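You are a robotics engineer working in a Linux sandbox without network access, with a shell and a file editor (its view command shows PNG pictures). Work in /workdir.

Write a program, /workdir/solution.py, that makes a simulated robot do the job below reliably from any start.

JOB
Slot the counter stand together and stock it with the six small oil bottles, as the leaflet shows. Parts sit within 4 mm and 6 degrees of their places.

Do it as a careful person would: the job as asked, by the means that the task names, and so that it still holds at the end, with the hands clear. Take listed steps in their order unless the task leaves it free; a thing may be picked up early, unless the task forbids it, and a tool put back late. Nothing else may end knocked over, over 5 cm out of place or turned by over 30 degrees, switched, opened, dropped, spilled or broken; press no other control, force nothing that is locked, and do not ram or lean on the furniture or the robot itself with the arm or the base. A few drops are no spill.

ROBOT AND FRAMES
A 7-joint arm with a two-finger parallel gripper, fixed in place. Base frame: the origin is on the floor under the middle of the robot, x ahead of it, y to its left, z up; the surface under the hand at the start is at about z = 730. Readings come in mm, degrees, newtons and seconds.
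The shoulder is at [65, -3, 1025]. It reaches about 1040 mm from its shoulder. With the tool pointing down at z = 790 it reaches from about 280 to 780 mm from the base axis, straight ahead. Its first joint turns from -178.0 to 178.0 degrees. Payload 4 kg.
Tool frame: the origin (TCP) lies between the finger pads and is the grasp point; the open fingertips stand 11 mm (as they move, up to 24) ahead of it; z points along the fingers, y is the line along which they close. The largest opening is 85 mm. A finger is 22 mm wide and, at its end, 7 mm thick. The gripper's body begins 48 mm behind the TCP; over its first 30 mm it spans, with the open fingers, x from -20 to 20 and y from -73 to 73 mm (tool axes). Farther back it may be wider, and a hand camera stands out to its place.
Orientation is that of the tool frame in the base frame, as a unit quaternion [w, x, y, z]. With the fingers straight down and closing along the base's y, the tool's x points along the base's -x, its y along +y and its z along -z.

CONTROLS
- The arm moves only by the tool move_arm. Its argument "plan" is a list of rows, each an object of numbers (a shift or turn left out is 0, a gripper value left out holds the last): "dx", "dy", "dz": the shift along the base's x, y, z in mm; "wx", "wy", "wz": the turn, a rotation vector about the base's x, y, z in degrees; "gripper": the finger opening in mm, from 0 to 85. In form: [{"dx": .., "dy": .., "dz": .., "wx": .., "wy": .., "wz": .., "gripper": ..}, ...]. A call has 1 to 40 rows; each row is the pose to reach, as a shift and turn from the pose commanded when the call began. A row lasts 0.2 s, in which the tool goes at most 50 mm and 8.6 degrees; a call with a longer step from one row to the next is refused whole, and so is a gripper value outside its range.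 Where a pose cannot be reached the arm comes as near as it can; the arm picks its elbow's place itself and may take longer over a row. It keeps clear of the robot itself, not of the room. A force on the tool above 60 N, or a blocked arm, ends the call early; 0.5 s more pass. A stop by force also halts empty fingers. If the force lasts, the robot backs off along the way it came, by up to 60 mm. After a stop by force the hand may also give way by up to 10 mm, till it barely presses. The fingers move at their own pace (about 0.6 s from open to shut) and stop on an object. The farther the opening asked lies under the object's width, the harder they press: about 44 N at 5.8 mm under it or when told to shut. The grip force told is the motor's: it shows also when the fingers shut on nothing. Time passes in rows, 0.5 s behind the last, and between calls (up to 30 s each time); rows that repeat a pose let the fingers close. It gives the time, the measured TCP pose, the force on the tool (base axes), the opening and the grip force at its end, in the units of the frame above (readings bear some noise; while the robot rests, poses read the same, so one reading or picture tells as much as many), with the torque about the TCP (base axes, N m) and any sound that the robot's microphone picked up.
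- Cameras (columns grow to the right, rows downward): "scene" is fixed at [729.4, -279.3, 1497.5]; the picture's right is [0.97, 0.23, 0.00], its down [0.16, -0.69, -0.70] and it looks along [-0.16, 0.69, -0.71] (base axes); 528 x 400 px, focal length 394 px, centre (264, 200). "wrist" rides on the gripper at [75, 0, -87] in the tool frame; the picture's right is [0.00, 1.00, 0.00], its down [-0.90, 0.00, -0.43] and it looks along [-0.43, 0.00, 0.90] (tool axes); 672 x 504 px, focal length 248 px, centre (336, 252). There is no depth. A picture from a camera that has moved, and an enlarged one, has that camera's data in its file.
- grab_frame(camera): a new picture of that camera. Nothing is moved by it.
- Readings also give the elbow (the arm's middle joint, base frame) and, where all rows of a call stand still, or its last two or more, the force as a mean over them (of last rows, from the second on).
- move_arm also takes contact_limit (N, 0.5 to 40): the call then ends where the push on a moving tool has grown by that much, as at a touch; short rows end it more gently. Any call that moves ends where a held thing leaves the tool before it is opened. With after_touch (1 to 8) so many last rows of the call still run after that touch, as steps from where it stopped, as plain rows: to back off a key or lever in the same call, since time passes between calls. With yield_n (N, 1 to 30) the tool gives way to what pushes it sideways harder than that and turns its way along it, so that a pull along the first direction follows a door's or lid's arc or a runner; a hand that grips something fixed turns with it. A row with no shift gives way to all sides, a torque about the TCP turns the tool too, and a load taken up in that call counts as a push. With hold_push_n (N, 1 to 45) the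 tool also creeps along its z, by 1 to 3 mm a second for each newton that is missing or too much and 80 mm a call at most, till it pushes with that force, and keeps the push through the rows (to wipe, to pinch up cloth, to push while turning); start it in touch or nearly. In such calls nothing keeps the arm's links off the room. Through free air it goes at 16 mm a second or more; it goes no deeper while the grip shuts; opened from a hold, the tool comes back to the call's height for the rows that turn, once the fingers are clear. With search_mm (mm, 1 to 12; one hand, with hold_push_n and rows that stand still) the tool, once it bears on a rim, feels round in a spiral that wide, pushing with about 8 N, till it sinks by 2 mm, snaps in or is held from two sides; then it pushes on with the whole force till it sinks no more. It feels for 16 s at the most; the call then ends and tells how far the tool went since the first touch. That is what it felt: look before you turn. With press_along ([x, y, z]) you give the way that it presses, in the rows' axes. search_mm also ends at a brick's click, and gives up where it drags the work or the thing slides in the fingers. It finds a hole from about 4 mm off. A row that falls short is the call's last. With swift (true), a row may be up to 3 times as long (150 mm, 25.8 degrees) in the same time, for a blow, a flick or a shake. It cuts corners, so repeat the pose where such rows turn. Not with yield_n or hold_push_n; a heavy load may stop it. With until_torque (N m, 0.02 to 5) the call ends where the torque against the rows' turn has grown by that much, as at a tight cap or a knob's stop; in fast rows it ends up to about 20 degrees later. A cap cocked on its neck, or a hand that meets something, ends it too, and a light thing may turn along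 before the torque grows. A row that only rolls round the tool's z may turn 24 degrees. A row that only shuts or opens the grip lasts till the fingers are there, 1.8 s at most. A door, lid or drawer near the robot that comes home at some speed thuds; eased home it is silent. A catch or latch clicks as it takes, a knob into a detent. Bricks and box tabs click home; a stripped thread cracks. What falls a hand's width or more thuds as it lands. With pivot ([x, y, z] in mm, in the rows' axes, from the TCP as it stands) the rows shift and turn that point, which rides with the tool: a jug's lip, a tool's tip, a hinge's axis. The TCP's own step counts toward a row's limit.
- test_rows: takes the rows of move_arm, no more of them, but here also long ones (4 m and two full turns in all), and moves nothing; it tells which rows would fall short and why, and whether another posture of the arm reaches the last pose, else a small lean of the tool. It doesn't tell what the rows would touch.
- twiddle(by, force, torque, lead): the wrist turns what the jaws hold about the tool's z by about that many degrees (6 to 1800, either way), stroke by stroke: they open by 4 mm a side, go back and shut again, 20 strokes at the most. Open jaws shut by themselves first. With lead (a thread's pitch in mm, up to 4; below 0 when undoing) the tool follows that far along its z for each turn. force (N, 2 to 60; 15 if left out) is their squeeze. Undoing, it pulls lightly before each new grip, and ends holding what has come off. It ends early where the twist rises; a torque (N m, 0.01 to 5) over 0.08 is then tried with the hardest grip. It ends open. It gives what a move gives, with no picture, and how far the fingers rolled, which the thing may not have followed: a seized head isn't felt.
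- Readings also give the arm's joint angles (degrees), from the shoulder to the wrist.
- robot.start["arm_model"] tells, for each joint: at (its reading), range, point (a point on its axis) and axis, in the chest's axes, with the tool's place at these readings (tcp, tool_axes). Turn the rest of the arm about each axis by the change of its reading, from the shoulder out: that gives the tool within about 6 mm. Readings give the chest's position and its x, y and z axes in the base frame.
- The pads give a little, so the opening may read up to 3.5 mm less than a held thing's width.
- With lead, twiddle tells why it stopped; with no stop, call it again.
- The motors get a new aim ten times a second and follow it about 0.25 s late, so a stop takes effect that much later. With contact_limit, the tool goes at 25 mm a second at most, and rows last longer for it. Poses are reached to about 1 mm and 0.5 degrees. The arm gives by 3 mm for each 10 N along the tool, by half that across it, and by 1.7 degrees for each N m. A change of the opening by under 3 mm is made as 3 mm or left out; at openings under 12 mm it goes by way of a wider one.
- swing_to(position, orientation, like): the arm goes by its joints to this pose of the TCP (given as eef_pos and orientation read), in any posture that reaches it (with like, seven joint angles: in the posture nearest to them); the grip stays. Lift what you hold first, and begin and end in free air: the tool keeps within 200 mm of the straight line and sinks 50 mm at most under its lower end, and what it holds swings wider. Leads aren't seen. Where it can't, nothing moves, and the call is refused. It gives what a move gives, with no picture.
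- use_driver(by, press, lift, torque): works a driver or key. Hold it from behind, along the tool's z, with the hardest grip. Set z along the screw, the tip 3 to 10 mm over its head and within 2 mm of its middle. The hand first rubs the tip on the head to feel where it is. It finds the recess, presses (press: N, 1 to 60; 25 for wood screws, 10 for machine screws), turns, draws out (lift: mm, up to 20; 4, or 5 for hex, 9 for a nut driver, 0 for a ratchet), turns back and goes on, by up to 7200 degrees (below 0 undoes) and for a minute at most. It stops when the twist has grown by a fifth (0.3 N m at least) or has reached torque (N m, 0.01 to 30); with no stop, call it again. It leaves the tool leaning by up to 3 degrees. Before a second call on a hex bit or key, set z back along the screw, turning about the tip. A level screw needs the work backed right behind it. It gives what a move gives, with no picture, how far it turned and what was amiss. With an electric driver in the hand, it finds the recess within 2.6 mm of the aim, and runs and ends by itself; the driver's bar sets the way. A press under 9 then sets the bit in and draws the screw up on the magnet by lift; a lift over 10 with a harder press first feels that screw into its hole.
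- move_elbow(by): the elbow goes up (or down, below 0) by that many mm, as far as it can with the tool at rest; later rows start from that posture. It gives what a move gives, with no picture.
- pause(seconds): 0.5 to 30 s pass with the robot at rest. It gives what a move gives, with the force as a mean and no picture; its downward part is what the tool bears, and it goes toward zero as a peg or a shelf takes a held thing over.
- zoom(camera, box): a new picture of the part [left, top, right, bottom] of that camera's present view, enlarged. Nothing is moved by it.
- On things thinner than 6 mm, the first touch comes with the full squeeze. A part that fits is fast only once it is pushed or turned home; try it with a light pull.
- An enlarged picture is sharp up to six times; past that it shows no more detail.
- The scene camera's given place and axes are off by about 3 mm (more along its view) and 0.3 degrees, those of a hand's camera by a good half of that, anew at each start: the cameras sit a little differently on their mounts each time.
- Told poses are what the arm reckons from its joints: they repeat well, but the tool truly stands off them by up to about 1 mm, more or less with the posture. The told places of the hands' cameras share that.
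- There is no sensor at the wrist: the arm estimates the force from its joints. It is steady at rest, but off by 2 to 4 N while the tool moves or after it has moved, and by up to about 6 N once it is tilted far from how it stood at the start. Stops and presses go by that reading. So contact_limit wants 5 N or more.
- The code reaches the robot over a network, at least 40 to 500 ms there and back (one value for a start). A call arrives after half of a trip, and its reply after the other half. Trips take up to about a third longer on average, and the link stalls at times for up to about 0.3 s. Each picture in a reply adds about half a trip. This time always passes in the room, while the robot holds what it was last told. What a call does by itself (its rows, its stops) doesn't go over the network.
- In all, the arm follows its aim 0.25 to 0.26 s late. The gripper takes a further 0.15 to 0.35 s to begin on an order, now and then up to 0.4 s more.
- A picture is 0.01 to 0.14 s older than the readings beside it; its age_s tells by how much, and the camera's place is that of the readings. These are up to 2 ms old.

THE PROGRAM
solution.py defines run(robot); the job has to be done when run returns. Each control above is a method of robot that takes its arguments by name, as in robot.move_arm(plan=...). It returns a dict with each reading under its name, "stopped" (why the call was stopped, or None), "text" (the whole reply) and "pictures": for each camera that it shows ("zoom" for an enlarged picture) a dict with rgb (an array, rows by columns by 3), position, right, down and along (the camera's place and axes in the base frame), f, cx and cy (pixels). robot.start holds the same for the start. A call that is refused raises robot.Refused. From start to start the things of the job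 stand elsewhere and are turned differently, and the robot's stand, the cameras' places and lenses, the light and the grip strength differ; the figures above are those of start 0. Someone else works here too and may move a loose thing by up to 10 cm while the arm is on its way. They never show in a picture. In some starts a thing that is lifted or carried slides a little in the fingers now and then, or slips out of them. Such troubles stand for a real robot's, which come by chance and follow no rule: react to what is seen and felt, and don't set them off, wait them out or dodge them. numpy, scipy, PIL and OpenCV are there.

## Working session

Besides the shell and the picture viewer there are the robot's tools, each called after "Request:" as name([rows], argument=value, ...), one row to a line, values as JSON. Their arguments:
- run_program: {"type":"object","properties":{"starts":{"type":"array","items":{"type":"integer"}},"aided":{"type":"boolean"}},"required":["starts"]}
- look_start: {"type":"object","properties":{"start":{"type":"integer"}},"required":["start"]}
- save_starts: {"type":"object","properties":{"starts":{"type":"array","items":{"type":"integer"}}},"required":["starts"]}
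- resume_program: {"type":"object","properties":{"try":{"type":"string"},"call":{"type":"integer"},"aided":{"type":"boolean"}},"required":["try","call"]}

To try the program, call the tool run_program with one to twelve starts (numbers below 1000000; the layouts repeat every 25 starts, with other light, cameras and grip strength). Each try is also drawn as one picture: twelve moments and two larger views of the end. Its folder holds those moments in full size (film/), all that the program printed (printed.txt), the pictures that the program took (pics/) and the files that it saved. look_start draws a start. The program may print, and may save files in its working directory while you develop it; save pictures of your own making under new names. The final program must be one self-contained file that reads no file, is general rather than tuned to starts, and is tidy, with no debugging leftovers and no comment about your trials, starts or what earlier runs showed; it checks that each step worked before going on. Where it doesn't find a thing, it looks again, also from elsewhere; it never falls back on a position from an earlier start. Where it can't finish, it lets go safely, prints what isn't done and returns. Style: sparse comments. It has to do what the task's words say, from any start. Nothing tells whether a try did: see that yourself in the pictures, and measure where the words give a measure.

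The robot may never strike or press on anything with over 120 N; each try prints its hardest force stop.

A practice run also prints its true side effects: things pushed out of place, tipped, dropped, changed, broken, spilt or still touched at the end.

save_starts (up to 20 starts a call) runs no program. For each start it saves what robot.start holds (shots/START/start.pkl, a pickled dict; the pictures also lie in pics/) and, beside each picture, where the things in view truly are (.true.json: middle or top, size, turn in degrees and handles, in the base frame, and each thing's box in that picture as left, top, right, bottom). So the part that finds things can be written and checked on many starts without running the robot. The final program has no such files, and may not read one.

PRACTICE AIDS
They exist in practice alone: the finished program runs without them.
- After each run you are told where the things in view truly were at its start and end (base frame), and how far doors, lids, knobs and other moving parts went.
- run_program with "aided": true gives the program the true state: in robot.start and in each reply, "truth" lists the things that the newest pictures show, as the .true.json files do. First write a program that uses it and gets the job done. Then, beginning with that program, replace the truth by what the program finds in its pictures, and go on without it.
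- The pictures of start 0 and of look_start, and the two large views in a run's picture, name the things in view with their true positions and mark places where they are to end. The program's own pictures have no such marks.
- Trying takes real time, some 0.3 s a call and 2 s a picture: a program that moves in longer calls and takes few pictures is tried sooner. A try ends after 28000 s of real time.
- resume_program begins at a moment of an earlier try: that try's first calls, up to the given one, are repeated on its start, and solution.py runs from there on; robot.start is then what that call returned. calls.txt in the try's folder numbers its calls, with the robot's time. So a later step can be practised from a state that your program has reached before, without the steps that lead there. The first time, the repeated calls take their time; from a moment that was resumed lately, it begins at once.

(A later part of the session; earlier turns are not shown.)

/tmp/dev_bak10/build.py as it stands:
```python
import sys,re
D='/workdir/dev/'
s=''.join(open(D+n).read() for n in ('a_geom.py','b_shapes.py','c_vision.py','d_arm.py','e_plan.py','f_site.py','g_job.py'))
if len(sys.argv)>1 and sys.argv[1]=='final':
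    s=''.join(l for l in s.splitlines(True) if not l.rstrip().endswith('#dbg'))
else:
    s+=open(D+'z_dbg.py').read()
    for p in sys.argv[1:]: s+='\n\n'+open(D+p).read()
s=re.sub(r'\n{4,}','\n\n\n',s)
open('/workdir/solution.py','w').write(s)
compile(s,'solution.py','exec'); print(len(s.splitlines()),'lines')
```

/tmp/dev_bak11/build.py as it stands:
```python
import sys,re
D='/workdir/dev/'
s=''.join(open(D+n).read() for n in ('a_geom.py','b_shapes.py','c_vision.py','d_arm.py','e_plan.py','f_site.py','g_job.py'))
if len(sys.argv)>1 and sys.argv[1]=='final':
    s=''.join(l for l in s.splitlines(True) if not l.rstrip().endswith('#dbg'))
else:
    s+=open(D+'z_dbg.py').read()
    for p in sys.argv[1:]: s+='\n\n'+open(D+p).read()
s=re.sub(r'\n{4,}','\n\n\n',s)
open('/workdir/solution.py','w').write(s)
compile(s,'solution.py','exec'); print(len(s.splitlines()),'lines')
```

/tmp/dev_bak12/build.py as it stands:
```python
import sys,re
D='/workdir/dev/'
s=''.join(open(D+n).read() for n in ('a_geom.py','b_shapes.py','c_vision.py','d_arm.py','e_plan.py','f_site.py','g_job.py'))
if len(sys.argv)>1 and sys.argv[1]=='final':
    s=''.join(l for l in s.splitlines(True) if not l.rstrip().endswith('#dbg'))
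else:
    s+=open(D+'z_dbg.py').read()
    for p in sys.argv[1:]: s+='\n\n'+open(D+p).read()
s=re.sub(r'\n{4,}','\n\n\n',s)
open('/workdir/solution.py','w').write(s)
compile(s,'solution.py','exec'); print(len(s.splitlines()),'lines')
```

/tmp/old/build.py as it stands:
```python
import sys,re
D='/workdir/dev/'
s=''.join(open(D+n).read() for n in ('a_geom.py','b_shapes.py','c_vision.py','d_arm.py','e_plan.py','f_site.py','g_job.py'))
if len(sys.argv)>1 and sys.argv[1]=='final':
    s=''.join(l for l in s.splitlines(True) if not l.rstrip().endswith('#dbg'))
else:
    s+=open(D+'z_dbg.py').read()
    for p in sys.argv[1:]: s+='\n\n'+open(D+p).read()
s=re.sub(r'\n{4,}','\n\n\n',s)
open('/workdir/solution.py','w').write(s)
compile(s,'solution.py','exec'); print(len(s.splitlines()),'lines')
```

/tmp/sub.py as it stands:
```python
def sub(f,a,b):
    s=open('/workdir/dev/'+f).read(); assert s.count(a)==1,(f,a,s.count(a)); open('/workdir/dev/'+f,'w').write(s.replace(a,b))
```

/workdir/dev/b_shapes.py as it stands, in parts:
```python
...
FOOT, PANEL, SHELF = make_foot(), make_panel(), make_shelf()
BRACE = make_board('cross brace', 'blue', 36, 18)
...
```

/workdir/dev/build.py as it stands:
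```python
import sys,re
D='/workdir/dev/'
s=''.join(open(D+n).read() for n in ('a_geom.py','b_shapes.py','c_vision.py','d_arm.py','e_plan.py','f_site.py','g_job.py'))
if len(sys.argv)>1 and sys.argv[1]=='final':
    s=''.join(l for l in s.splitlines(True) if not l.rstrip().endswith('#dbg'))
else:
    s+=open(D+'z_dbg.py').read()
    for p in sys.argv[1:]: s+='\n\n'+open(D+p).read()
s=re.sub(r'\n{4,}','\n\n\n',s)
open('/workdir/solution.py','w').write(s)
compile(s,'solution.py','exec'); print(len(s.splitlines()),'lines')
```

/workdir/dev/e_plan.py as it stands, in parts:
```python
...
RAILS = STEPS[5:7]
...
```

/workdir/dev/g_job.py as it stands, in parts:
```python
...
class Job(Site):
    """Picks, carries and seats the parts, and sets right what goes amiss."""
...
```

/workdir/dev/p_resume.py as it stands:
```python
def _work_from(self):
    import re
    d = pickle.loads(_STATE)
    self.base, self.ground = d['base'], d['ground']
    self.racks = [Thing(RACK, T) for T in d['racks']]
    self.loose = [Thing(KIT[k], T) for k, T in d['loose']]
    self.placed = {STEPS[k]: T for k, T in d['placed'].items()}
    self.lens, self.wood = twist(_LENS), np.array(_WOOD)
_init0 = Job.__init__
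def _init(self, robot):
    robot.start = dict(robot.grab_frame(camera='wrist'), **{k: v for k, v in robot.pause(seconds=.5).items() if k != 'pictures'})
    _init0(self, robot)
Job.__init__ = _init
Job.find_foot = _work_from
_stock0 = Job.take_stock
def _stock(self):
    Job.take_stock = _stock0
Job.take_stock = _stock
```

```bash
cd /workdir && sed -n 1,135p dev/f_site.py; cat dev/mkres.py
```

```text
# ---------------------------------------------------------------- the workplace

class Site:
    """What is known of the table and the stand, and the looks and moves that find it out."""

    def __init__(self, robot):
        self.robot, self.arm = robot, Arm(robot)
        self.wide = robot.start['pictures']['wrist']
        self.wood = table_tint(self.wide['rgb'])
        self.lens = np.eye(4)
        self.base = self.ground = self.load = None
        self.loose, self.racks, self.placed = [], [], {}

    def built(self, but=None):
        return [Thing(seat.shape, self.base @ pose) for seat, pose in self.placed.items() if seat is not but]

    def whole(self):
        return Shape.joined([(FOOT, np.eye(4))] + [(s.shape, T) for s, T in self.placed.items() if not s.shape.rounds])

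    def surroundings(self, but=None):
        stand = [] if self.base is None else [Thing(FOOT, self.base)] + self.built(but)
        return [thing for thing in self.loose + self.racks if thing is not but] + stand

    def screens(self, but=None):
        """What may hide a part from the camera."""
        return [t for t in self.surroundings(but) if t.shape not in (FOOT, RACK)]

    def carried(self):
        return Thing(self.load.shape, self.arm.pose @ self.load.pose)

    def target(self, seat):
        """A seat's pose in the stand, following the parts that bear it as they really stand."""
        x, y, z = seat.pose[:3, 3]
        if seat.shape.rounds:
            bearers = [(s, (x, y, z)) for s in self.placed if s.shape is SHELF and s.pose[1, 3] == y]
        else:
            bearers = [(s, (s.pose[0, 3], y, z + 15)) for s in PANELS if s in self.placed]
        if seat.shape is PANEL or not bearers:
            return seat.pose
        moves = np.array([apply(self.placed[s] @ inv(s.pose), p) - p for s, p in bearers])
        skew = np.degrees((moves[-1, 1] - moves[0, 1]) / (2 * SPAN))
        return shifted(seat.pose, *moves.mean(0)[:2]) @ frame(yaw=skew)

    def deviation(self, seat, pose):
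        """How far a part at a pose is off a seat: a shift and a turn in the seat's axes."""
        place = self.base @ self.target(seat)
        return untwist(inv(place) @ pose @ inv(nearest_turn(seat.shape, place, pose)))

    def lean(self, panel):
        """How many degrees a panel leans to the right."""
        return np.degrees(self.placed[panel][0, 2])

    def seated(self, seat):
        """Whether a part sits in its place; for the sign, the stand must be upright too."""
        if seat not in self.placed:
            return False
        off = np.abs(self.deviation(seat, self.base @ self.placed[seat]))
        limits = (3, 3, 3, 90, 3) if seat in PANELS else (3.5, 3.5, 3.4 if seat.shape in (BRACE, SHELF) else 2.3, 5.5, 2)
        return np.all(off[:5] < limits) and (seat.shape is not SIGN or abs(self.placed[seat][0, 3]) < 2.2)

    def lodged(self, seat, pose):
        """Whether a part stands in the gap that leads to its seat."""
        off = self.deviation(seat, pose)
        aside, tilt = (8, 16) if seat.shape in BOARDS else (5, 10)
        return abs(off[0]) < 13 and abs(off[1]) < aside and -5 < off[2] < seat.depth - 2 and norm(off[3:5]) < tilt

    def travel(self, goal):
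        """Up, across and down: with an empty hand above everything, with a part no higher than need be."""
        arm, hand = self.arm, body(round(self.arm.width))
        points = np.vstack([hand.wire, self.load.points()]) if self.load else hand.wire
        things, floor = self.surroundings(), TABLE + 32 if self.load else OVERHEAD
        line = [arm.aim] + (arc if twisted(arm.aim) or twisted(goal) else path)(arm.aim, goal, 25)
        rises = [max(headroom(apply(T, points), things, floor, 22), OVERHEAD + 45 - apply(T, (0, 0, -HAND))[2])
                 for T in line]
        rises = ndimage.maximum_filter1d(rises, 3)
        z = np.array([T[2, 3] for T in line]) + rises
        z = z if self.load else z.clip(min(arm.aim[2, 3], goal[2, 3]))
        z = np.minimum(np.maximum.accumulate(z), np.maximum.accumulate(z[::-1])[::-1])
        z[0], z[-1] = max(z[0], arm.aim[2, 3]), max(z[-1], goal[2, 3])
        k = np.arange(len(z))
        z = (z - 25. * np.abs(k - k[:, None])).max(1)
        line = [shifted(T, z=height - T[2, 3]) for T, height in zip(line, z)]
        log('  arc', round(min(slack(within_reach(T)) for T in line)), posture(goal).round()) if twisted(arm.aim) or twisted(goal) else 0  #dbg
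        near = shifted(goal, z=min(90., line[-1][2, 3] - goal[2, 3]))
        poses = path(arm.aim, line[0], 25) + line[1:] + path(line[-1], near, 25)
        if strays(poses, [Thing(hand, np.eye(4))] + [self.load] * bool(self.load), things):
            raise Trouble('there is no clear way within reach')
        arm.run(poses)
        if near[2, 3] > goal[2, 3] + .1 and arm.feel(goal, 15, 12):
            raise Trouble('something is in the way')

    def straighten(self):
        """Rise, and take the posture with the elbow up."""
        arm = self.arm
        with contextlib.suppress(Trouble):
            arm.go(shifted(arm.aim, z=max(0., 1090 - arm.aim[2, 3])))
        if arm.pose[2, 3] < 1000:
            raise Trouble('the hand cannot rise')
        arm.fingers(30)
        goal = station(480, bearing(arm.aim), 1090)
        arm.swing(goal, posture(goal))

    def picture(self, around=None):
        """A wrist picture, enlarged around some points if these are given."""
        self.arm.rest()
        if around is None:
            picture = self.robot.grab_frame(camera='wrist')['pictures']['wrist']
        else:
            size = np.array(self.wide['rgb'].shape[1::-1])
            q = apply(inv(self.arm.pose @ MOUNT @ self.lens), around)
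            pixels = q[:, :2] / np.maximum(q[:, 2:], 1) * self.wide['f'] + (self.wide['cx'], self.wide['cy'])
            low, high = (pixels.min(0) - 14).clip(0, size), (pixels.max(0) + 14).clip(0, size)
            span = np.ceil(np.clip(((high - low) / size).max(), .25, 1) * 168) / 168 * size
            corner = np.round((low + high - span) / 2).clip(0, size - span)
            box = [int(round(v)) for v in (*corner, *(corner + span))]
            picture = self.robot.zoom(camera='wrist', box=box)['pictures']['zoom']
        view = View(picture, self.wood)
        self.arm.adopt(view.told @ inv(MOUNT))
        view.pose = view.told @ self.lens
        view.hand = [Thing(body(round(self.arm.width), False), self.arm.pose)]
        keep(self, view)  #dbg
        return view

    def tour(self, stations, around=None):
        views = []
        for pose in stations:
            self.travel(within_reach(pose))
            views.append(self.picture(around))
        return views

    def close_up(self, thing):
        """Enlarged pictures of a part that is between the fingers."""
        shape, camera = thing.shape, self.arm.pose @ MOUNT
import sys,pickle,glob,re
d=glob.glob('/workdir/runs/'+sys.argv[1]+'*')[0]
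S=pickle.load(open(d+'/states.pkl','rb')); st=S[int(sys.argv[2])]
V,_=pickle.load(open(d+'/views.pkl','rb'))
lens=[float(v) for v in re.findall(r'lens \[(.*?)\]',open(d+'/log.txt').read())[-1].split()[:6]]
open('/workdir/dev/p_state.py','w').write(f"_STATE={pickle.dumps(st)!r}\n_LENS={lens}\n_WOOD={[float(v) for v in V[-1]['wood']]}\n")
print(sorted(S))
```

```bash
cd /workdir && python - <<'E'
exec(open('/tmp/sub.py').read())
sub('f_site.py',"""        limits = (3, 3, 3, 90, 3) if seat in PANELS else (3.5, 3.5, 3.4 if seat.shape in (BRACE, SHELF) else 2.3, 5.5, 2)
""","""        height = 3.4 if seat.shape in (BRACE, SHELF) else 2.3
        limits = (3, 3, 3, 90, 3) if seat in PANELS else (3.8, 3.8, height, 5.5, 2)
""")
E
grep -n "RAILS\|^STEPS\|RAIL_PRESSES" -A3 dev/b_shapes.py dev/e_plan.py | head -60
python dev/mkres.py 051_start114 593
cat > dev/p_rail.py <<'E'
_seated0 = Job.seated
def _seated(self, seat):
    if seat in RAILS and self.tries[seat, 'mend'] < 2:
        return False
    return _seated0(self, seat)
Job.seated = _seated
E
python dev/build.py p_state.py p_resume.py p_rail.py; tail -5 runs/051_start114*/calls.txt | cut -c1-200; sed -n '590,596p' runs/051_start114*/calls.txt | cut -c1-200
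```

```text
dev/e_plan.py:24:STEPS = [*(Seat(PANEL, x, 0, 0, (TAB,), yaw=90) for x in (-SPAN, SPAN)),
dev/e_plan.py-25-         Seat(BRACE, 0, 39, 29, (45, 27, 18)),
dev/e_plan.py-26-         Seat(SHELF, 0, -39, 26, (38, 6), dodge=8), Seat(SHELF, 0, 39, 68, (38, 6), dodge=8),
dev/e_plan.py-27-         Seat(GREEN_RAIL, 0, 0, 86, FORK), Seat(YELLOW_RAIL, 0, -78, 44, FORK),
--
dev/e_plan.py:32:RAILS = STEPS[5:7]
dev/e_plan.py-33-KIT = (PANEL, *BOARDS, SHELF, GREEN_BOTTLE, YELLOW_BOTTLE)
dev/e_plan.py-34-RACK_SLOTS = {PANEL: 42., BRACE: 0., SIGN: 0., GREEN_RAIL: -42., YELLOW_RAIL: -42.}
dev/e_plan.py-35-
--
dev/e_plan.py:107:RAIL_PRESSES = [Grip(abs(cant) / 12, twist((0, y, 28, 0, cant, 0)) @ frame(yaw=90) @ hold(0, 0, 0, 0), 0, 0, (0, 0, 60))
dev/e_plan.py-108-                for y in (-6, 6) for cant in (0, -12, 12, -24, 24)]
dev/e_plan.py-109-
dev/e_plan.py-110-
[87, 118, 149, 188, 255, 324, 357, 390, 418, 446, 474, 502, 530, 593]
2196 lines
635 1395.4 s pause
636 1395.7 s zoom
637 1397.9 s move_arm
638 1399.3 s pause
639 1399.6 s zoom
590 1300.0 s move_arm
591 1303.5 s move_arm
592 1304.8 s pause
593 1305.1 s zoom
594 1307.5 s move_arm
595 1308.5 s move_arm
596 1312.4 s swing_to
```

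Request:
resume_program(try="051_start114", call=593, aided=true)

```text
start 114: the program ran to its end; ended at 1488 s after 78 calls; force stops 0; side effects: none; picture: runs/052_start114/film.png
truly, at the start (base frame, mm): stand foot middle [610.0, 346.0, 740.0], turned -45.0 degrees; side panel middle [473.0, 454.0, 845.0], turned -30.0 degrees; side panel middle [681.0, 179.0, 845.0], turned -40.0 degrees; cross brace middle [437.0, 475.0, 760.0], turned 60.0 degrees; yellow price rail middle [400.0, 496.0, 756.0], turned 60.0 degrees; green price rail middle [746.0, 126.0, 756.0], turned 50.0 degrees; sign board middle [713.0, 153.0, 769.0], turned 50.0 degrees; bottle shelf middle [364.0, 284.0, 736.0], turned -43.0 degrees; small palm oil bottle middle [334.0, 555.0, 788.0], turned 56.0 degrees; small palm oil bottle middle [232.0, 448.0, 788.0], turned -61.0 degrees; small palm oil bottle middle [384.0, 637.0, 788.0], turned -94.0 degrees; bottle shelf middle [509.0, 107.0, 736.0], turned -43.0 degrees; small coconut oil bottle middle [506.0, 251.0, 788.0], turned 27.0 degrees; small coconut oil bottle middle [644.0, -3.0, 788.0], turned 32.0 degrees; small coconut oil bottle middle [892.0, 241.0, 788.0], turned -144.0 degrees
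truly, at the end (base frame, mm): stand foot middle [566.0, 302.0, 740.0], turned -45.0 degrees; side panel middle [498.0, 369.0, 841.0], turned -45.0 degrees; side panel middle [633.0, 235.0, 841.0], turned -45.0 degrees; cross brace middle [593.0, 330.0, 786.0], turned -45.0 degrees; yellow price rail middle [511.0, 247.0, 796.0], turned -45.0 degrees; green price rail middle [566.0, 302.0, 838.0], turned -45.0 degrees; sign board middle [621.0, 357.0, 947.0], turned -45.0 degrees; bottle shelf middle [593.0, 330.0, 812.0], turned -45.0 degrees; small palm oil bottle middle [499.0, 314.0, 828.0], turned 26.0 degrees; small palm oil bottle middle [539.0, 274.0, 828.0], turned -150.0 degrees; small palm oil bottle middle [579.0, 235.0, 828.0], turned -169.0 degrees; bottle shelf middle [538.0, 274.0, 770.0], turned -45.0 degrees; small coconut oil bottle middle [553.0, 370.0, 870.0], turned 42.0 degrees; small coconut oil bottle middle [634.0, 289.0, 870.0], turned 62.0 degrees; small coconut oil bottle middle [593.0, 329.0, 870.0], turned -83.0 degrees; board holder middle [713.0, 153.0, 742.0], turned -40.0 degrees
[] 14 done
views 12 time 1487.8 cpu 6 MB 140
```

```bash
cd /workdir && cut -c1-220 runs/052_start114/log.txt | head -120
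```

```text
[0|3]       miss [ 0.1 -0.8  0.4] [-0.1  -0.04 -0.03] F [-1.4 -0.6  0.1] [0.31, -0.11, -0.06] j [-23.1, -4.0, -31.8, 113.8, -35.0, 42.8, 56.4] 
[0|4]       fingers 30 30.5 
[0|5] swing [24.6, 23.1, -1.4, 69.2, 0.6, 87.5, -0.4] [26. 23.  0. 69. -0. 88.  0.] [ 0.38  0.11 -0.1  -0.05  0.22  0.05] 
[0|5]   plan 1.8
[0|5] stage seat sign board 1
[0|6]       miss [-0.1 -0.1  0.1] [0.11 0.03 0.  ] F [-1.3 -0.6  0.5] [0.28, 0.01, -0.14] j [24.6, 23.1, -1.4, 69.2, 0.6, 87.4, -0.4] 
[0|7]       fingers 30 30.5 
[0|8] swing [24.6, 23.1, -1.4, 69.2, 0.6, 87.4, -0.4] [26. 23.  0. 69. -0. 88.  0.] [ 0.25  0.04 -0.2   0.06  0.25  0.03] 
[0|8] pick sign board [-4.    0.   56.22] lean 16 firm [  8.  54.   0.  69. -15.  45.  52.]
[0|9]       fingers 22 22.5 
[0|10]       miss [ 0.14  0.16 -0.32] [-0.3  -0.02 -0.09] F [-0.7 -1.5  0.5] [0.37, 0.04, 0.1] j [4.0, 45.5, -9.4, 58.0, -3.7, 64.8, 41.9] 
[0|11]       miss [-0.46  0.06 -0.62] [-0.34  0.08 -0.08] F [-1.6 -0.9  2.1] [0.28, -0.1, -0.06] j [3.5, 50.2, -9.7, 66.0, -3.5, 52.4, 43.5] 
[1|13]   sight [-0.09 -0.27  0.    0.    0.   -0.15] 0.94 err [-1.   0.6 -0.5] tilt 0
[1|14]       miss [-0.23 -0.47  0.25] [-0.3  -0.02  0.06] F [-0.7  0.1  0.4] [0.25, 0.04, -0.07] j [3.3, 50.6, -9.8, 66.5, -3.5, 51.4, 43.7] 
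[1|15]       miss [-0.33 -0.07 -0.65] [-0.34  0.08  0.07] F [-0.4 -0.8  2.4] [0.33, 0.18, -0.1] j [3.7, 54.9, -8.7, 69.1, -4.8, 44.6, 45.6] 
[3|18]   sight [-0.01  0.19  0.    0.    0.    0.04] 0.96 err [-1.   0.4 -0.5] tilt 0
[3|19]       fingers 0 6.0 
[3|19]   width 6.0 [-0.6 -0.7  2.3] 39.5
[3|20]       miss [ 0.27  0.13 -0.15] [-0.3  -0.02  0.06] F [ 0.1  0.4 -1.8] [0.37, 0.26, -0.12] j [3.8, 53.0, -8.7, 68.2, -4.7, 47.4, 45.1] 
[3|21]       miss [-0.33 -0.61 -0.59] [ 0.17  0.09 -0.17] F [ 0.9 -1.4 -0.6] [0.42, 0.09, 0.07] j [44.4, 54.8, 23.6, 23.7, -4.1, 100.1, -76.6] 
[3|22]       miss [-0.83  0.39 -0.4 ] [ 0.16  0.1  -0.06] F [-0.2 -2.2  2.1] [0.45, 0.05, 0.12] j [45.3, 54.0, 23.6, 28.5, -3.8, 96.1, -76.8] 
[5|25]   in hand [ 0.   -0.25 -0.33 -0.   -0.   -0.23] 0.88 0 err [ 0.6 -0.5  0.1] tilt 0
[6|26]   stand [-0.15  0.54  0.    0.    0.   -0.24] 0.7
[6|27]       miss [ 0.14  0.02 -0.45] [ 0.26  0.05 -0.04] F [-0.3 -0.3  1.2] [0.28, 0.14, 0.32] j [45.8, 54.0, 23.5, 31.9, -3.7, 92.9, -77.1] 
[6|28]       miss [ 0.05 -0.18  0.05] [ 0.17  0.09 -0.16] F [-0.9 -1.2 -1.3] [0.24, -0.02, -0.04] j [46.0, 54.2, 23.5, 32.4, -3.6, 92.3, -77.3] 
[6|28]     eased 1.4 [-1.01  0.94 23.44] lag 0.0 [-0.9 -1.2 -1.3] False
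[6|29]       miss [-0.66  1.12  1.75] [ 0.47 -0.03 -0.01] F [ 0.5 -1.1  4.2] [0.66, 0.28, 0.07] j [46.3, 53.5, 23.4, 35.2, -3.5, 90.0, -77.3] 
[6|29]     eased 1.4 [-0.57 -0.31 17.13] lag 1.7 [ 0.5 -1.1  4.2] False
[6|30]       miss [ 0.05 -1.38  1.15] [ 0.17  0.09 -0.16] F [-0.7 -1.2  4.2] [0.37, -0.08, 0.0] j [46.3, 54.1, 23.4, 34.8, -3.5, 90.2, -77.5] 
[6|30]     eased 1.4 [-0.16  0.09 12.54] lag 1.1 [-0.7 -1.2  4.2] False
[6|31]       miss [-0.56  1.12  0.55] [0.25 0.07 0.11] F [-0.2  1.6  2.7] [0.2, 0.17, -0.04] j [46.5, 53.6, 23.3, 36.6, -3.4, 88.7, -77.4] 
[6|31]     eased 1.4 [-0.42 -0.46  7.93] lag 0.5 [-0.2  1.6  2.7] False
[6|32]       miss [-0.66  0.22  1.55] [ 0.16  0.1  -0.05] F [-1.3 -1.1  2.8] [0.35, -0.01, 0.03] j [46.6, 53.9, 23.2, 37.2, -3.3, 88.0, -77.6] 
[6|32]     eased 1.4 [-0.79 -0.27  1.54] lag 1.5 [-1.3 -1.1  2.8] False
[6|33]       miss [-0.96  0.02 11.75] [ 0.24 -0.31 -0.01] F [-3.1 -1.3 14.9] [0.05, 0.16, 0.04] j [46.9, 53.5, 23.3, 38.5, -3.2, 86.8, -77.8] 
[6|33]   pushed [-0.64 -0.29 -0.25  0.38 -0.05 -0.01] [-3.1 -1.3 14.9] [0.05, 0.16, 0.04]
[6|34]       miss [-1.04  0.3   5.75] [ 0.17 -0.16 -0.03] F [-2.2  0.3  7.5] [0.1, 0.04, 0.01] j [46.9, 53.6, 23.3, 38.3, -3.2, 87.0, -77.8] 
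[6|35]       miss [-1.67  0.51  5.75] [ 0.07 -0.11 -0.04] F [-4.2 -0.8  8.1] [0.08, 0.05, 0.03] j [46.8, 53.8, 23.3, 37.8, -3.2, 87.4, -77.8] 
[6|36]       miss [-2.32  0.72  5.75] [ 0.07 -0.11 -0.04] F [-4.1 -0.7  8. ] [0.07, 0.04, 0.03] j [46.8, 53.8, 23.3, 37.8, -3.2, 87.4, -77.8] 
[6|37]       miss [-2.48  1.34  5.95] [ 0.01  0.03 -0.06] F [-5.8 -0.8  8.2] [0.02, 0.12, -0.06] j [46.7, 54.0, 23.2, 37.3, -3.2, 87.8, -77.7] 
[6|37]   squared [-0.84  0.07 -0.05] [-5.8 -0.8  8.2]
[6|38]       fingers 22 22.0 
[6|39]       miss [-0.57 -0.16  0.35] [0.04 0.15 0.04] F [-1.4 -0.1 -0.3] [0.4, -0.14, 0.04] j [45.4, 54.4, 23.2, 30.5, -3.3, 93.9, -77.0] 
[6|40]       miss [-0.25  0.07 -0.13] [-0.2  -0.09 -0.01] F [-0.5 -0.7  0. ] [0.42, 0.13, -0.08] j [8.3, 1.1, -3.6, 124.2, -43.7, 28.7, 67.3] 
[7|42]   foot [ 0.04 -0.33  0.    0.    0.    0.21] 0.97
[7|42]   sits side panel [-0.34 -0.26  0.48 -0.05 -0.13 -0.22] 0.81 err [-0.3  0.4 -1. ] tilt 0
[7|42]   sits side panel [-0.12  0.24  0.52 -0.11 -0.19  0.17] 0.76 err [-0.5 -0.4 -1. ] tilt 0
[7|42]   sits cross brace [-0.03 -0.35  0.    0.    0.    0.05] 0.0 err [-0.2 -0.3  1. ] tilt 1
[7|42]   sits shelf [-0.11 -0.51  0.57  0.35  0.16 -0.07] 1.0 err [ 0.2 -0.6 -0.6] tilt 0
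[7|42]   sits shelf [-0.24 -0.27 -0.22  0.84 -0.28 -0.08] 0.82 err [ 0.7 -1.   0.2] tilt 0
[7|42]   sits green rail [-0.45 -0.43  0.24  0.25 -0.05  0.04] 0.92 err [ 0.  -0.8 -0.2] tilt 0
[7|42]   sits yellow rail [ 0.1  -0.76  1.3  -0.14 -1.06  0.13] 0.97 err [-0.6 -0.3  0.7] tilt 1
[7|42]   sits green bottle [-0.35  1.87  0.    0.78  0.28  0.  ] 0.67 err [ 0.9 -2.2  0.3] tilt 0
[7|42]   sits green bottle [-0.01  1.42  0.    0.76  0.04  0.  ] 0.75 err [ 0.4 -2.   0.3] tilt 0
[7|42]   sits green bottle [ 0.68  1.72  0.    0.65 -0.27  0.  ] 0.67 err [ 0.3 -2.   0.3] tilt 0
[7|42]   sits yellow bottle [0.22 1.25 0.   0.27 0.16 0.  ] 0.91 err [ 0.8 -1.2  0.3] tilt 0
[7|42]   sits yellow bottle [ 0.4   0.12  0.    0.19 -0.05  0.  ] 0.94 err [-0.3 -1.1  0.3] tilt 0
[7|42]   sits yellow bottle [-0.02  0.9   0.    0.12 -0.22  0.  ] 0.93 err [-0.1 -0.8  0.3] tilt 0
[7|42]   sits sign board [-0.25  0.52 -0.05  0.45 -0.02  0.02] 0.98 err [ 0.9 -1.1  0.6] tilt 1
[7|42]   lean [-0.0, -0.1] si(-95,841)t0 si(95,841)t0 cr(-0,786)t1 ye(-1,798)t1 gr(-0,838)t0 si(1,947)t1 bo(0,812)t0 bo(0,770)t0
[7|42]   plan 6.0
[7|43]       miss [-0.32 -0.34  0.28] [-0.27 -0.   -0.13] F [-1.2 -0.4  0.9] [0.34, 0.13, -0.08] j [7.9, -4.1, -3.6, 114.5, -31.1, 40.9, 52.1] 
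[7|44]       fingers 30 30.0 
[7|45] swing [24.4, 23.4, -1.6, 68.8, 0.5, 87.9, -0.2] [26. 23.  0. 69. -0. 88.  0.] [ 0.63  0.19  0.62  0.25 -0.06  0.1 ] 
[7|46]       fingers 0 0.0 
[7|46]   arc -1 [  24.   45.    0.   60.  -11.   79. -156.]
[7|47]       miss [-0.49 -0.15  0.41] [-0.14  0.28  0.18] F [-2.  -0.7  1.2] [0.29, -0.15, -0.3] j [36.0, 42.6, 26.9, 56.9, -27.1, 89.9, -129.2] 
[7|48]       miss [-0.35  0.27  0.62] [0.14 0.02 0.22] F [-1.3 -0.2  0.8] [0.23, -0.04, -0.15] j [36.3, 45.0, 29.7, 53.8, -30.9, 91.9, -146.8] 
[7|49]       miss [-0.45 -0.33  0.2 ] [0.1  0.11 0.33] F [-1.2 -0.4  1.2] [0.26, 0.01, -0.11] j [37.0, 46.8, 29.0, 60.8, -31.5, 83.9, -143.9] 
[7|50]       miss [-0.65  0.07  0.2 ] [0.1  0.11 0.33] F [-1.  -1.6  1.1] [0.35, -0.07, -0.05] j [37.2, 49.5, 28.1, 65.5, -32.7, 77.1, -141.5] 
[7|51]       miss [-0.55 -0.03 16.5 ] [0.1  0.11 0.33] F [-0.8 -1.2  2.6] [0.23, 0.16, -0.32] j [37.1, 50.0, 27.9, 66.0, -32.8, 76.3, -141.2] stopped in row 17: the force on the tool changed by as much as was asked; the 
[7|51]   pressed home [-0.55 -0.03  0.5 ] [-0.8 -1.2  2.6]
[7|52]       miss [ 0.2 -0.4 -0.9] [ 0.04 -0.09 -0.12] F [-1.1 -0.2  0.1] [-0.11, 0.0, -0.06] j [36.9, 46.8, 28.7, 60.9, -31.2, 83.7, -144.1] 
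[7|52]   arc 1 [ 12.   1.   0. 124. -45.  29.  68.]
[7|53]       miss [ 0.22  0.24 -0.16] [-0.   -0.06 -0.25] F [-1.4  0.1 -0.4] [0.13, -0.05, -0.43] j [19.5, 22.8, 6.6, 93.7, -30.8, 57.0, -45.4] 
[7|54]       miss [-0.37 -0.32 -0.21] [-0.07  0.36 -0.34] F [-1.8  0.2 -1.7] [0.47, -0.29, -0.1] j [-2.8, 6.1, -14.4, 124.5, -47.9, 27.3, 66.8] 
[7|55]       miss [-0.13 -0.05 -0.72] [ 0.06  0.14 -0.44] F [ 0.1 -1.4  0.3] [0.42, 0.08, -0.04] j [-3.0, 1.5, -14.6, 124.0, -44.1, 28.7, 67.9] 
[8|57]   foot [ 0.06 -0.15  0.    0.    0.    0.  ] 0.98
[8|57]   sits side panel [-0.33 -0.3   0.72 -0.07 -0.16 -0.21] 0.8 err [-0.1  0.4 -1.2] tilt 0
[8|57]   sits side panel [-0.08  0.28  0.78 -0.12 -0.16  0.1 ] 0.82 err [-0.5 -0.5 -1.3] tilt 0
[8|57]   sits cross brace [-0.03 -0.33  0.    0.    0.    0.08] 0.0 err [-0.3 -0.2  1. ] tilt 1
[8|57]   sits shelf [-0.11 -0.49  0.82  1.13  0.18  0.13] 0.99 err [ 0.1 -0.4 -0.8] tilt 0
[8|57]   sits shelf [-0.16 -0.25 -0.    0.92 -0.02  0.06] 0.78 err [ 0.5 -0.9  0. ] tilt 0
[8|57]   sits green rail [-0.51 -0.29  0.1  -0.   -0.08  0.09] 0.93 err [ 0.7 -0.1 -0.1] tilt 0
[8|57]   sits yellow rail [ 0.07 -0.73  1.45 -0.23 -1.    0.15] 0.98 err [-0.7 -0.2  0.6] tilt 1
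[8|57]   sits green bottle [-0.44  2.06  0.    0.78  0.27 -0.  ] 0.7 err [ 0.3 -1.5  0.3] tilt 0
[8|57]   sits green bottle [-0.04  1.57  0.    0.74  0.01 -0.  ] 0.78 err [ 0.4 -2.1  0.3] tilt 0
[8|57]   sits green bottle [ 0.68  1.92  0.    0.63 -0.29 -0.  ] 0.64 err [ 0.3 -2.1  0.3] tilt 0
[8|57]   sits yellow bottle [ 0.1   1.37 -0.3   0.24  0.13 -0.  ] 0.96 err [ 0.9 -1.2  0.6] tilt 0
[8|57]   sits yellow bottle [ 0.42  0.23 -0.88  0.   -0.1  -0.  ] 0.91 err [ 0.4 -0.5  1.1] tilt 0
[8|57]   sits yellow bottle [-0.02  0.94  0.    0.11 -0.23 -0.  ] 0.94 err [-0.1 -0.7  0.3] tilt 0
[8|57]   sits sign board [-0.26  0.65  0.03  0.43 -0.01  0.07] 0.97 err [ 0.8 -1.1  0.5] tilt 1
[8|57]   lean [-0.1, -0.1] si(-95,841)t0 si(95,841)t0 cr(-0,786)t1 ye(-1,798)t1 gr(0,838)t0 si(1,947)t1 bo(0,812)t0 bo(0,770)t0
[8|57]   plan 1.0
[8|58]       miss [-0.61 -0.35 -0.63] [ 0.06  0.12 -0.37] F [-1.9  0.8 -0.4] [0.29, -0.07, -0.33] j [-3.5, -3.9, -13.7, 114.5, -33.3, 41.5, 54.2] 
[8|59]       fingers 30 30.0 
[8|60] swing [25.1, 23.2, -0.7, 69.0, 0.4, 87.7, 0.1] [26. 23.  0. 69. -0. 88.  0.] [ 0.51 -0.41  0.03 -0.14  0.09 -0.11] 
[8|61]       fingers 0 0.0 
[8|62]       miss [-0.49 -0.39  0.31] [ 0.32  0.07 -0.23] F [-1.  -0.6  1.1] [0.14, 0.05, -0.12] j [25.5, 29.8, -5.3, 78.0, 3.5, 72.3, 13.9] 
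[8|63]       miss [-0.49 -0.49  0.11] [ 0.27  0.18 -0.23] F [-0.3 -0.2  0.4] [0.27, 0.26, -0.04] j [25.6, 35.0, -5.2, 87.0, 4.3, 58.2, 13.0] 
[8|64]       miss [ 0.31 -0.79 -0.19] [ 0.27  0.18 -0.23] F [-1.1 -0.5  1. ] [0.3, -0.01, 0.01] j [25.7, 39.2, -4.9, 90.3, 4.9, 50.7, 12.5] 
[8|65]       miss [-0.39 -0.69 14.71] [ 0.3  -0.18 -0.38] F [-1.6 -0.9  3.6] [0.22, 0.17, -0.15] j [25.8, 39.8, -4.8, 91.3, 5.2, 48.8, 12.2] stopped in row 17: the force on the tool changed by as much as was asked; the c
[8|65]   pressed home [-0.39 -0.69 -1.29] [-1.6 -0.9  3.6]
[8|66]       miss [ 0.3 -0.2 -0.5] [-0.18  0.42  0.15] F [-0.6 -0.8 -1.5] [0.41, -0.01, -0.26] j [25.4, 35.2, -5.4, 86.9, 4.6, 58.1, 12.9] 
[8|67]       miss [-0.16 -0.2  -0.63] [-0.45  0.23  0.18] F [-1.4 -0.1  0.3] [0.34, -0.07, -0.1] j [-1.3, 1.7, -13.0, 123.6, -42.9, 29.1, 67.2] 
[9|69]   foot [0.2  0.28 0.   0.   0.   0.05] 0.98
[9|69]   sits side panel [-0.17 -0.23  0.6  -0.02 -0.19 -0.23] 0.78 err [-0.4  0.7 -1.1] tilt 0
[9|69]   sits side panel [-0.15  0.3   0.91 -0.07 -0.24  0.07] 0.76 err [-0.6 -0.2 -1.4] tilt 0
[9|69]   sits cross brace [-0.01 -0.33  0.    0.    0.   -0.01] 0.0 err [-0.5 -0.5  1. ] tilt 1
[9|69]   sits shelf [-0.11 -0.31  0.7  -0.23  0.14 -0.18] 0.99 err [-0.1 -1.  -0.7] tilt 0
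[9|69]   sits shelf [-0.15 -0.19 -0.    0.85 -0.19 -0.06] 0.82 err [-0.3 -0.5  0. ] tilt 0
[9|69]   sits green rail [-0.41 -0.44  0.16 -0.14 -0.07  0.  ] 0.92 err [ 0.4 -0.3 -0.2] tilt 0
[9|69]   sits yellow rail [-0.19 -0.48 -0.74 -0.31 -0.7   0.04] 0.94 err [-0.1 -0.1  0.7] tilt 0
[9|69]   sits green bottle [-0.4   2.08  0.    0.79  0.29  0.  ] 0.73 err [ 0.  -1.8  0.3] tilt 0
[9|69]   sits green bottle [ 0.12  1.47  0.    0.71 -0.08  0.  ] 0.75 err [ 0.2 -2.3  0.3] tilt 0
[9|69]   sits green bottle [ 0.74  1.88  0.    0.65 -0.27  0.  ] 0.69 err [ 0.  -2.3  0.3] tilt 0
[9|69]   sits yellow bottle [ 0.21  1.52 -0.89  0.17  0.01  0.  ] 0.91 err [ 0.7 -1.6  1.1] tilt 0
[9|69]   sits yellow bottle [ 0.4   0.26 -0.91  0.02 -0.09  0.  ] 0.93 err [ 0.2 -0.8  1.2] tilt 0
[9|69]   sits yellow bottle [-0.    0.88  0.    0.09 -0.24  0.  ] 0.94 err [-0.4 -1.   0.3] tilt 0
[9|69]   sits sign board [-0.23  0.55  0.05  0.37 -0.08 -0.04] 0.99 err [ 0.7 -1.3  0.5] tilt 1
```

View /workdir/runs/052_start114/film.png

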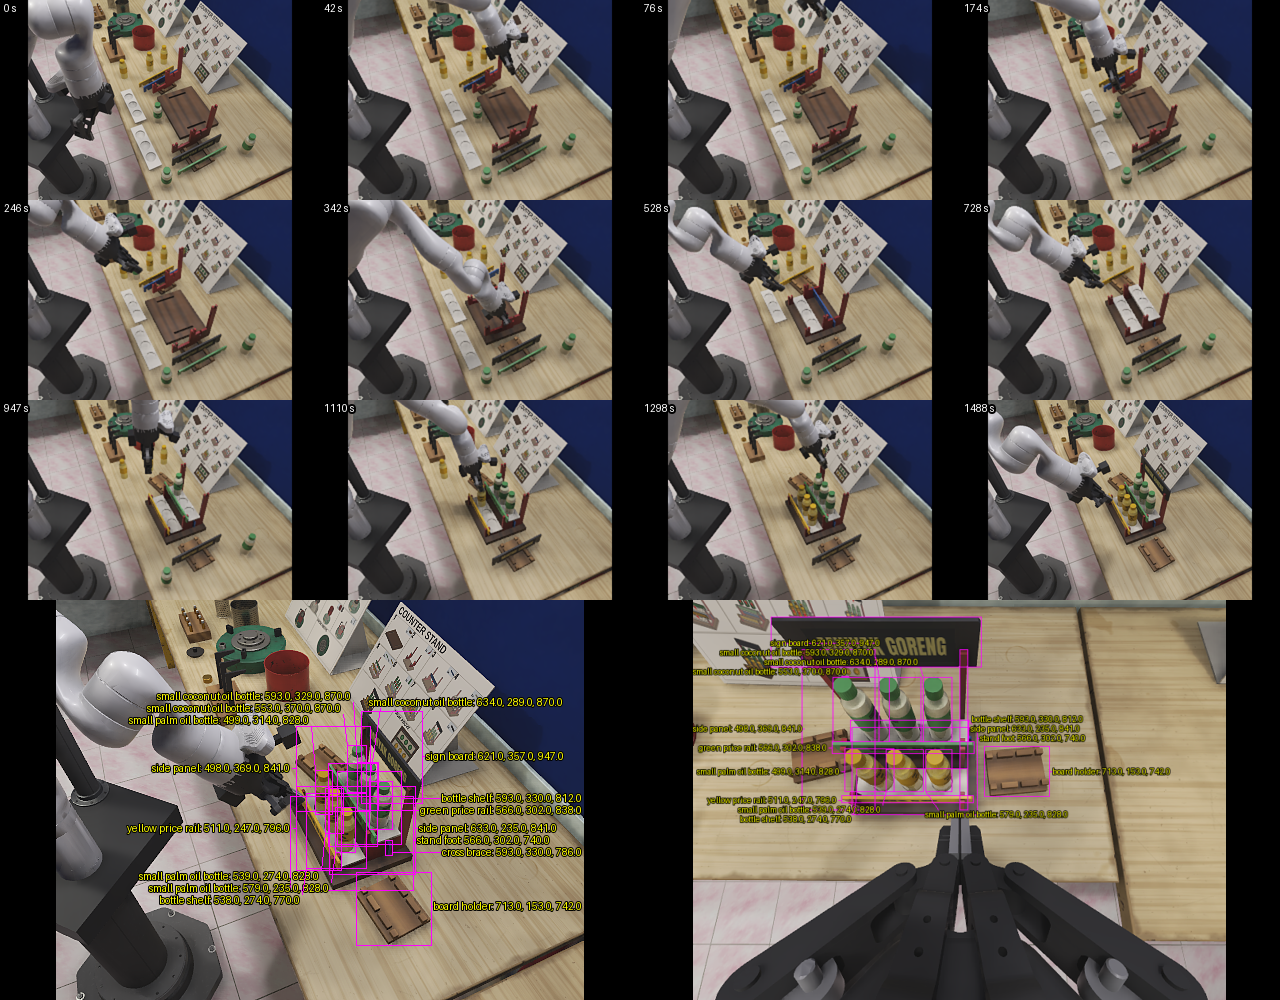

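```bash
cd /workdir && cp -r dev /tmp/dev_bak13 && python dev/build.py final && awk 'length>120' solution.py | wc -l && python -m pyflakes solution.py 2>&1 | head; grep -n "truth\|pickle\|open(\|log(\|dbg" solution.py; grep -n "#" solution.py | cut -c1-170; cp solution.py /tmp/final_2.py
```

```text
2023 lines
0
python3.13: No module named pyflakes
325:    v = np.log(rgb + 8.)
68:# ---------------------------------------------------------------- shapes
321:# ---------------------------------------------------------------- pictures
661:# ---------------------------------------------------------------- arm
863:# ---------------------------------------------------------------- the plan
1083:# ---------------------------------------------------------------- the workplace
1420:            if self.deviation(seat, pose)[2] < -1:  # no part can sit lower than its seat
1430:# ---------------------------------------------------------------- seating a part
1488:        elif shape.rounds and self.offset()[2] > 1.2:  # this presses a shelf home that has ridden up
1535:# ---------------------------------------------------------------- the job
```

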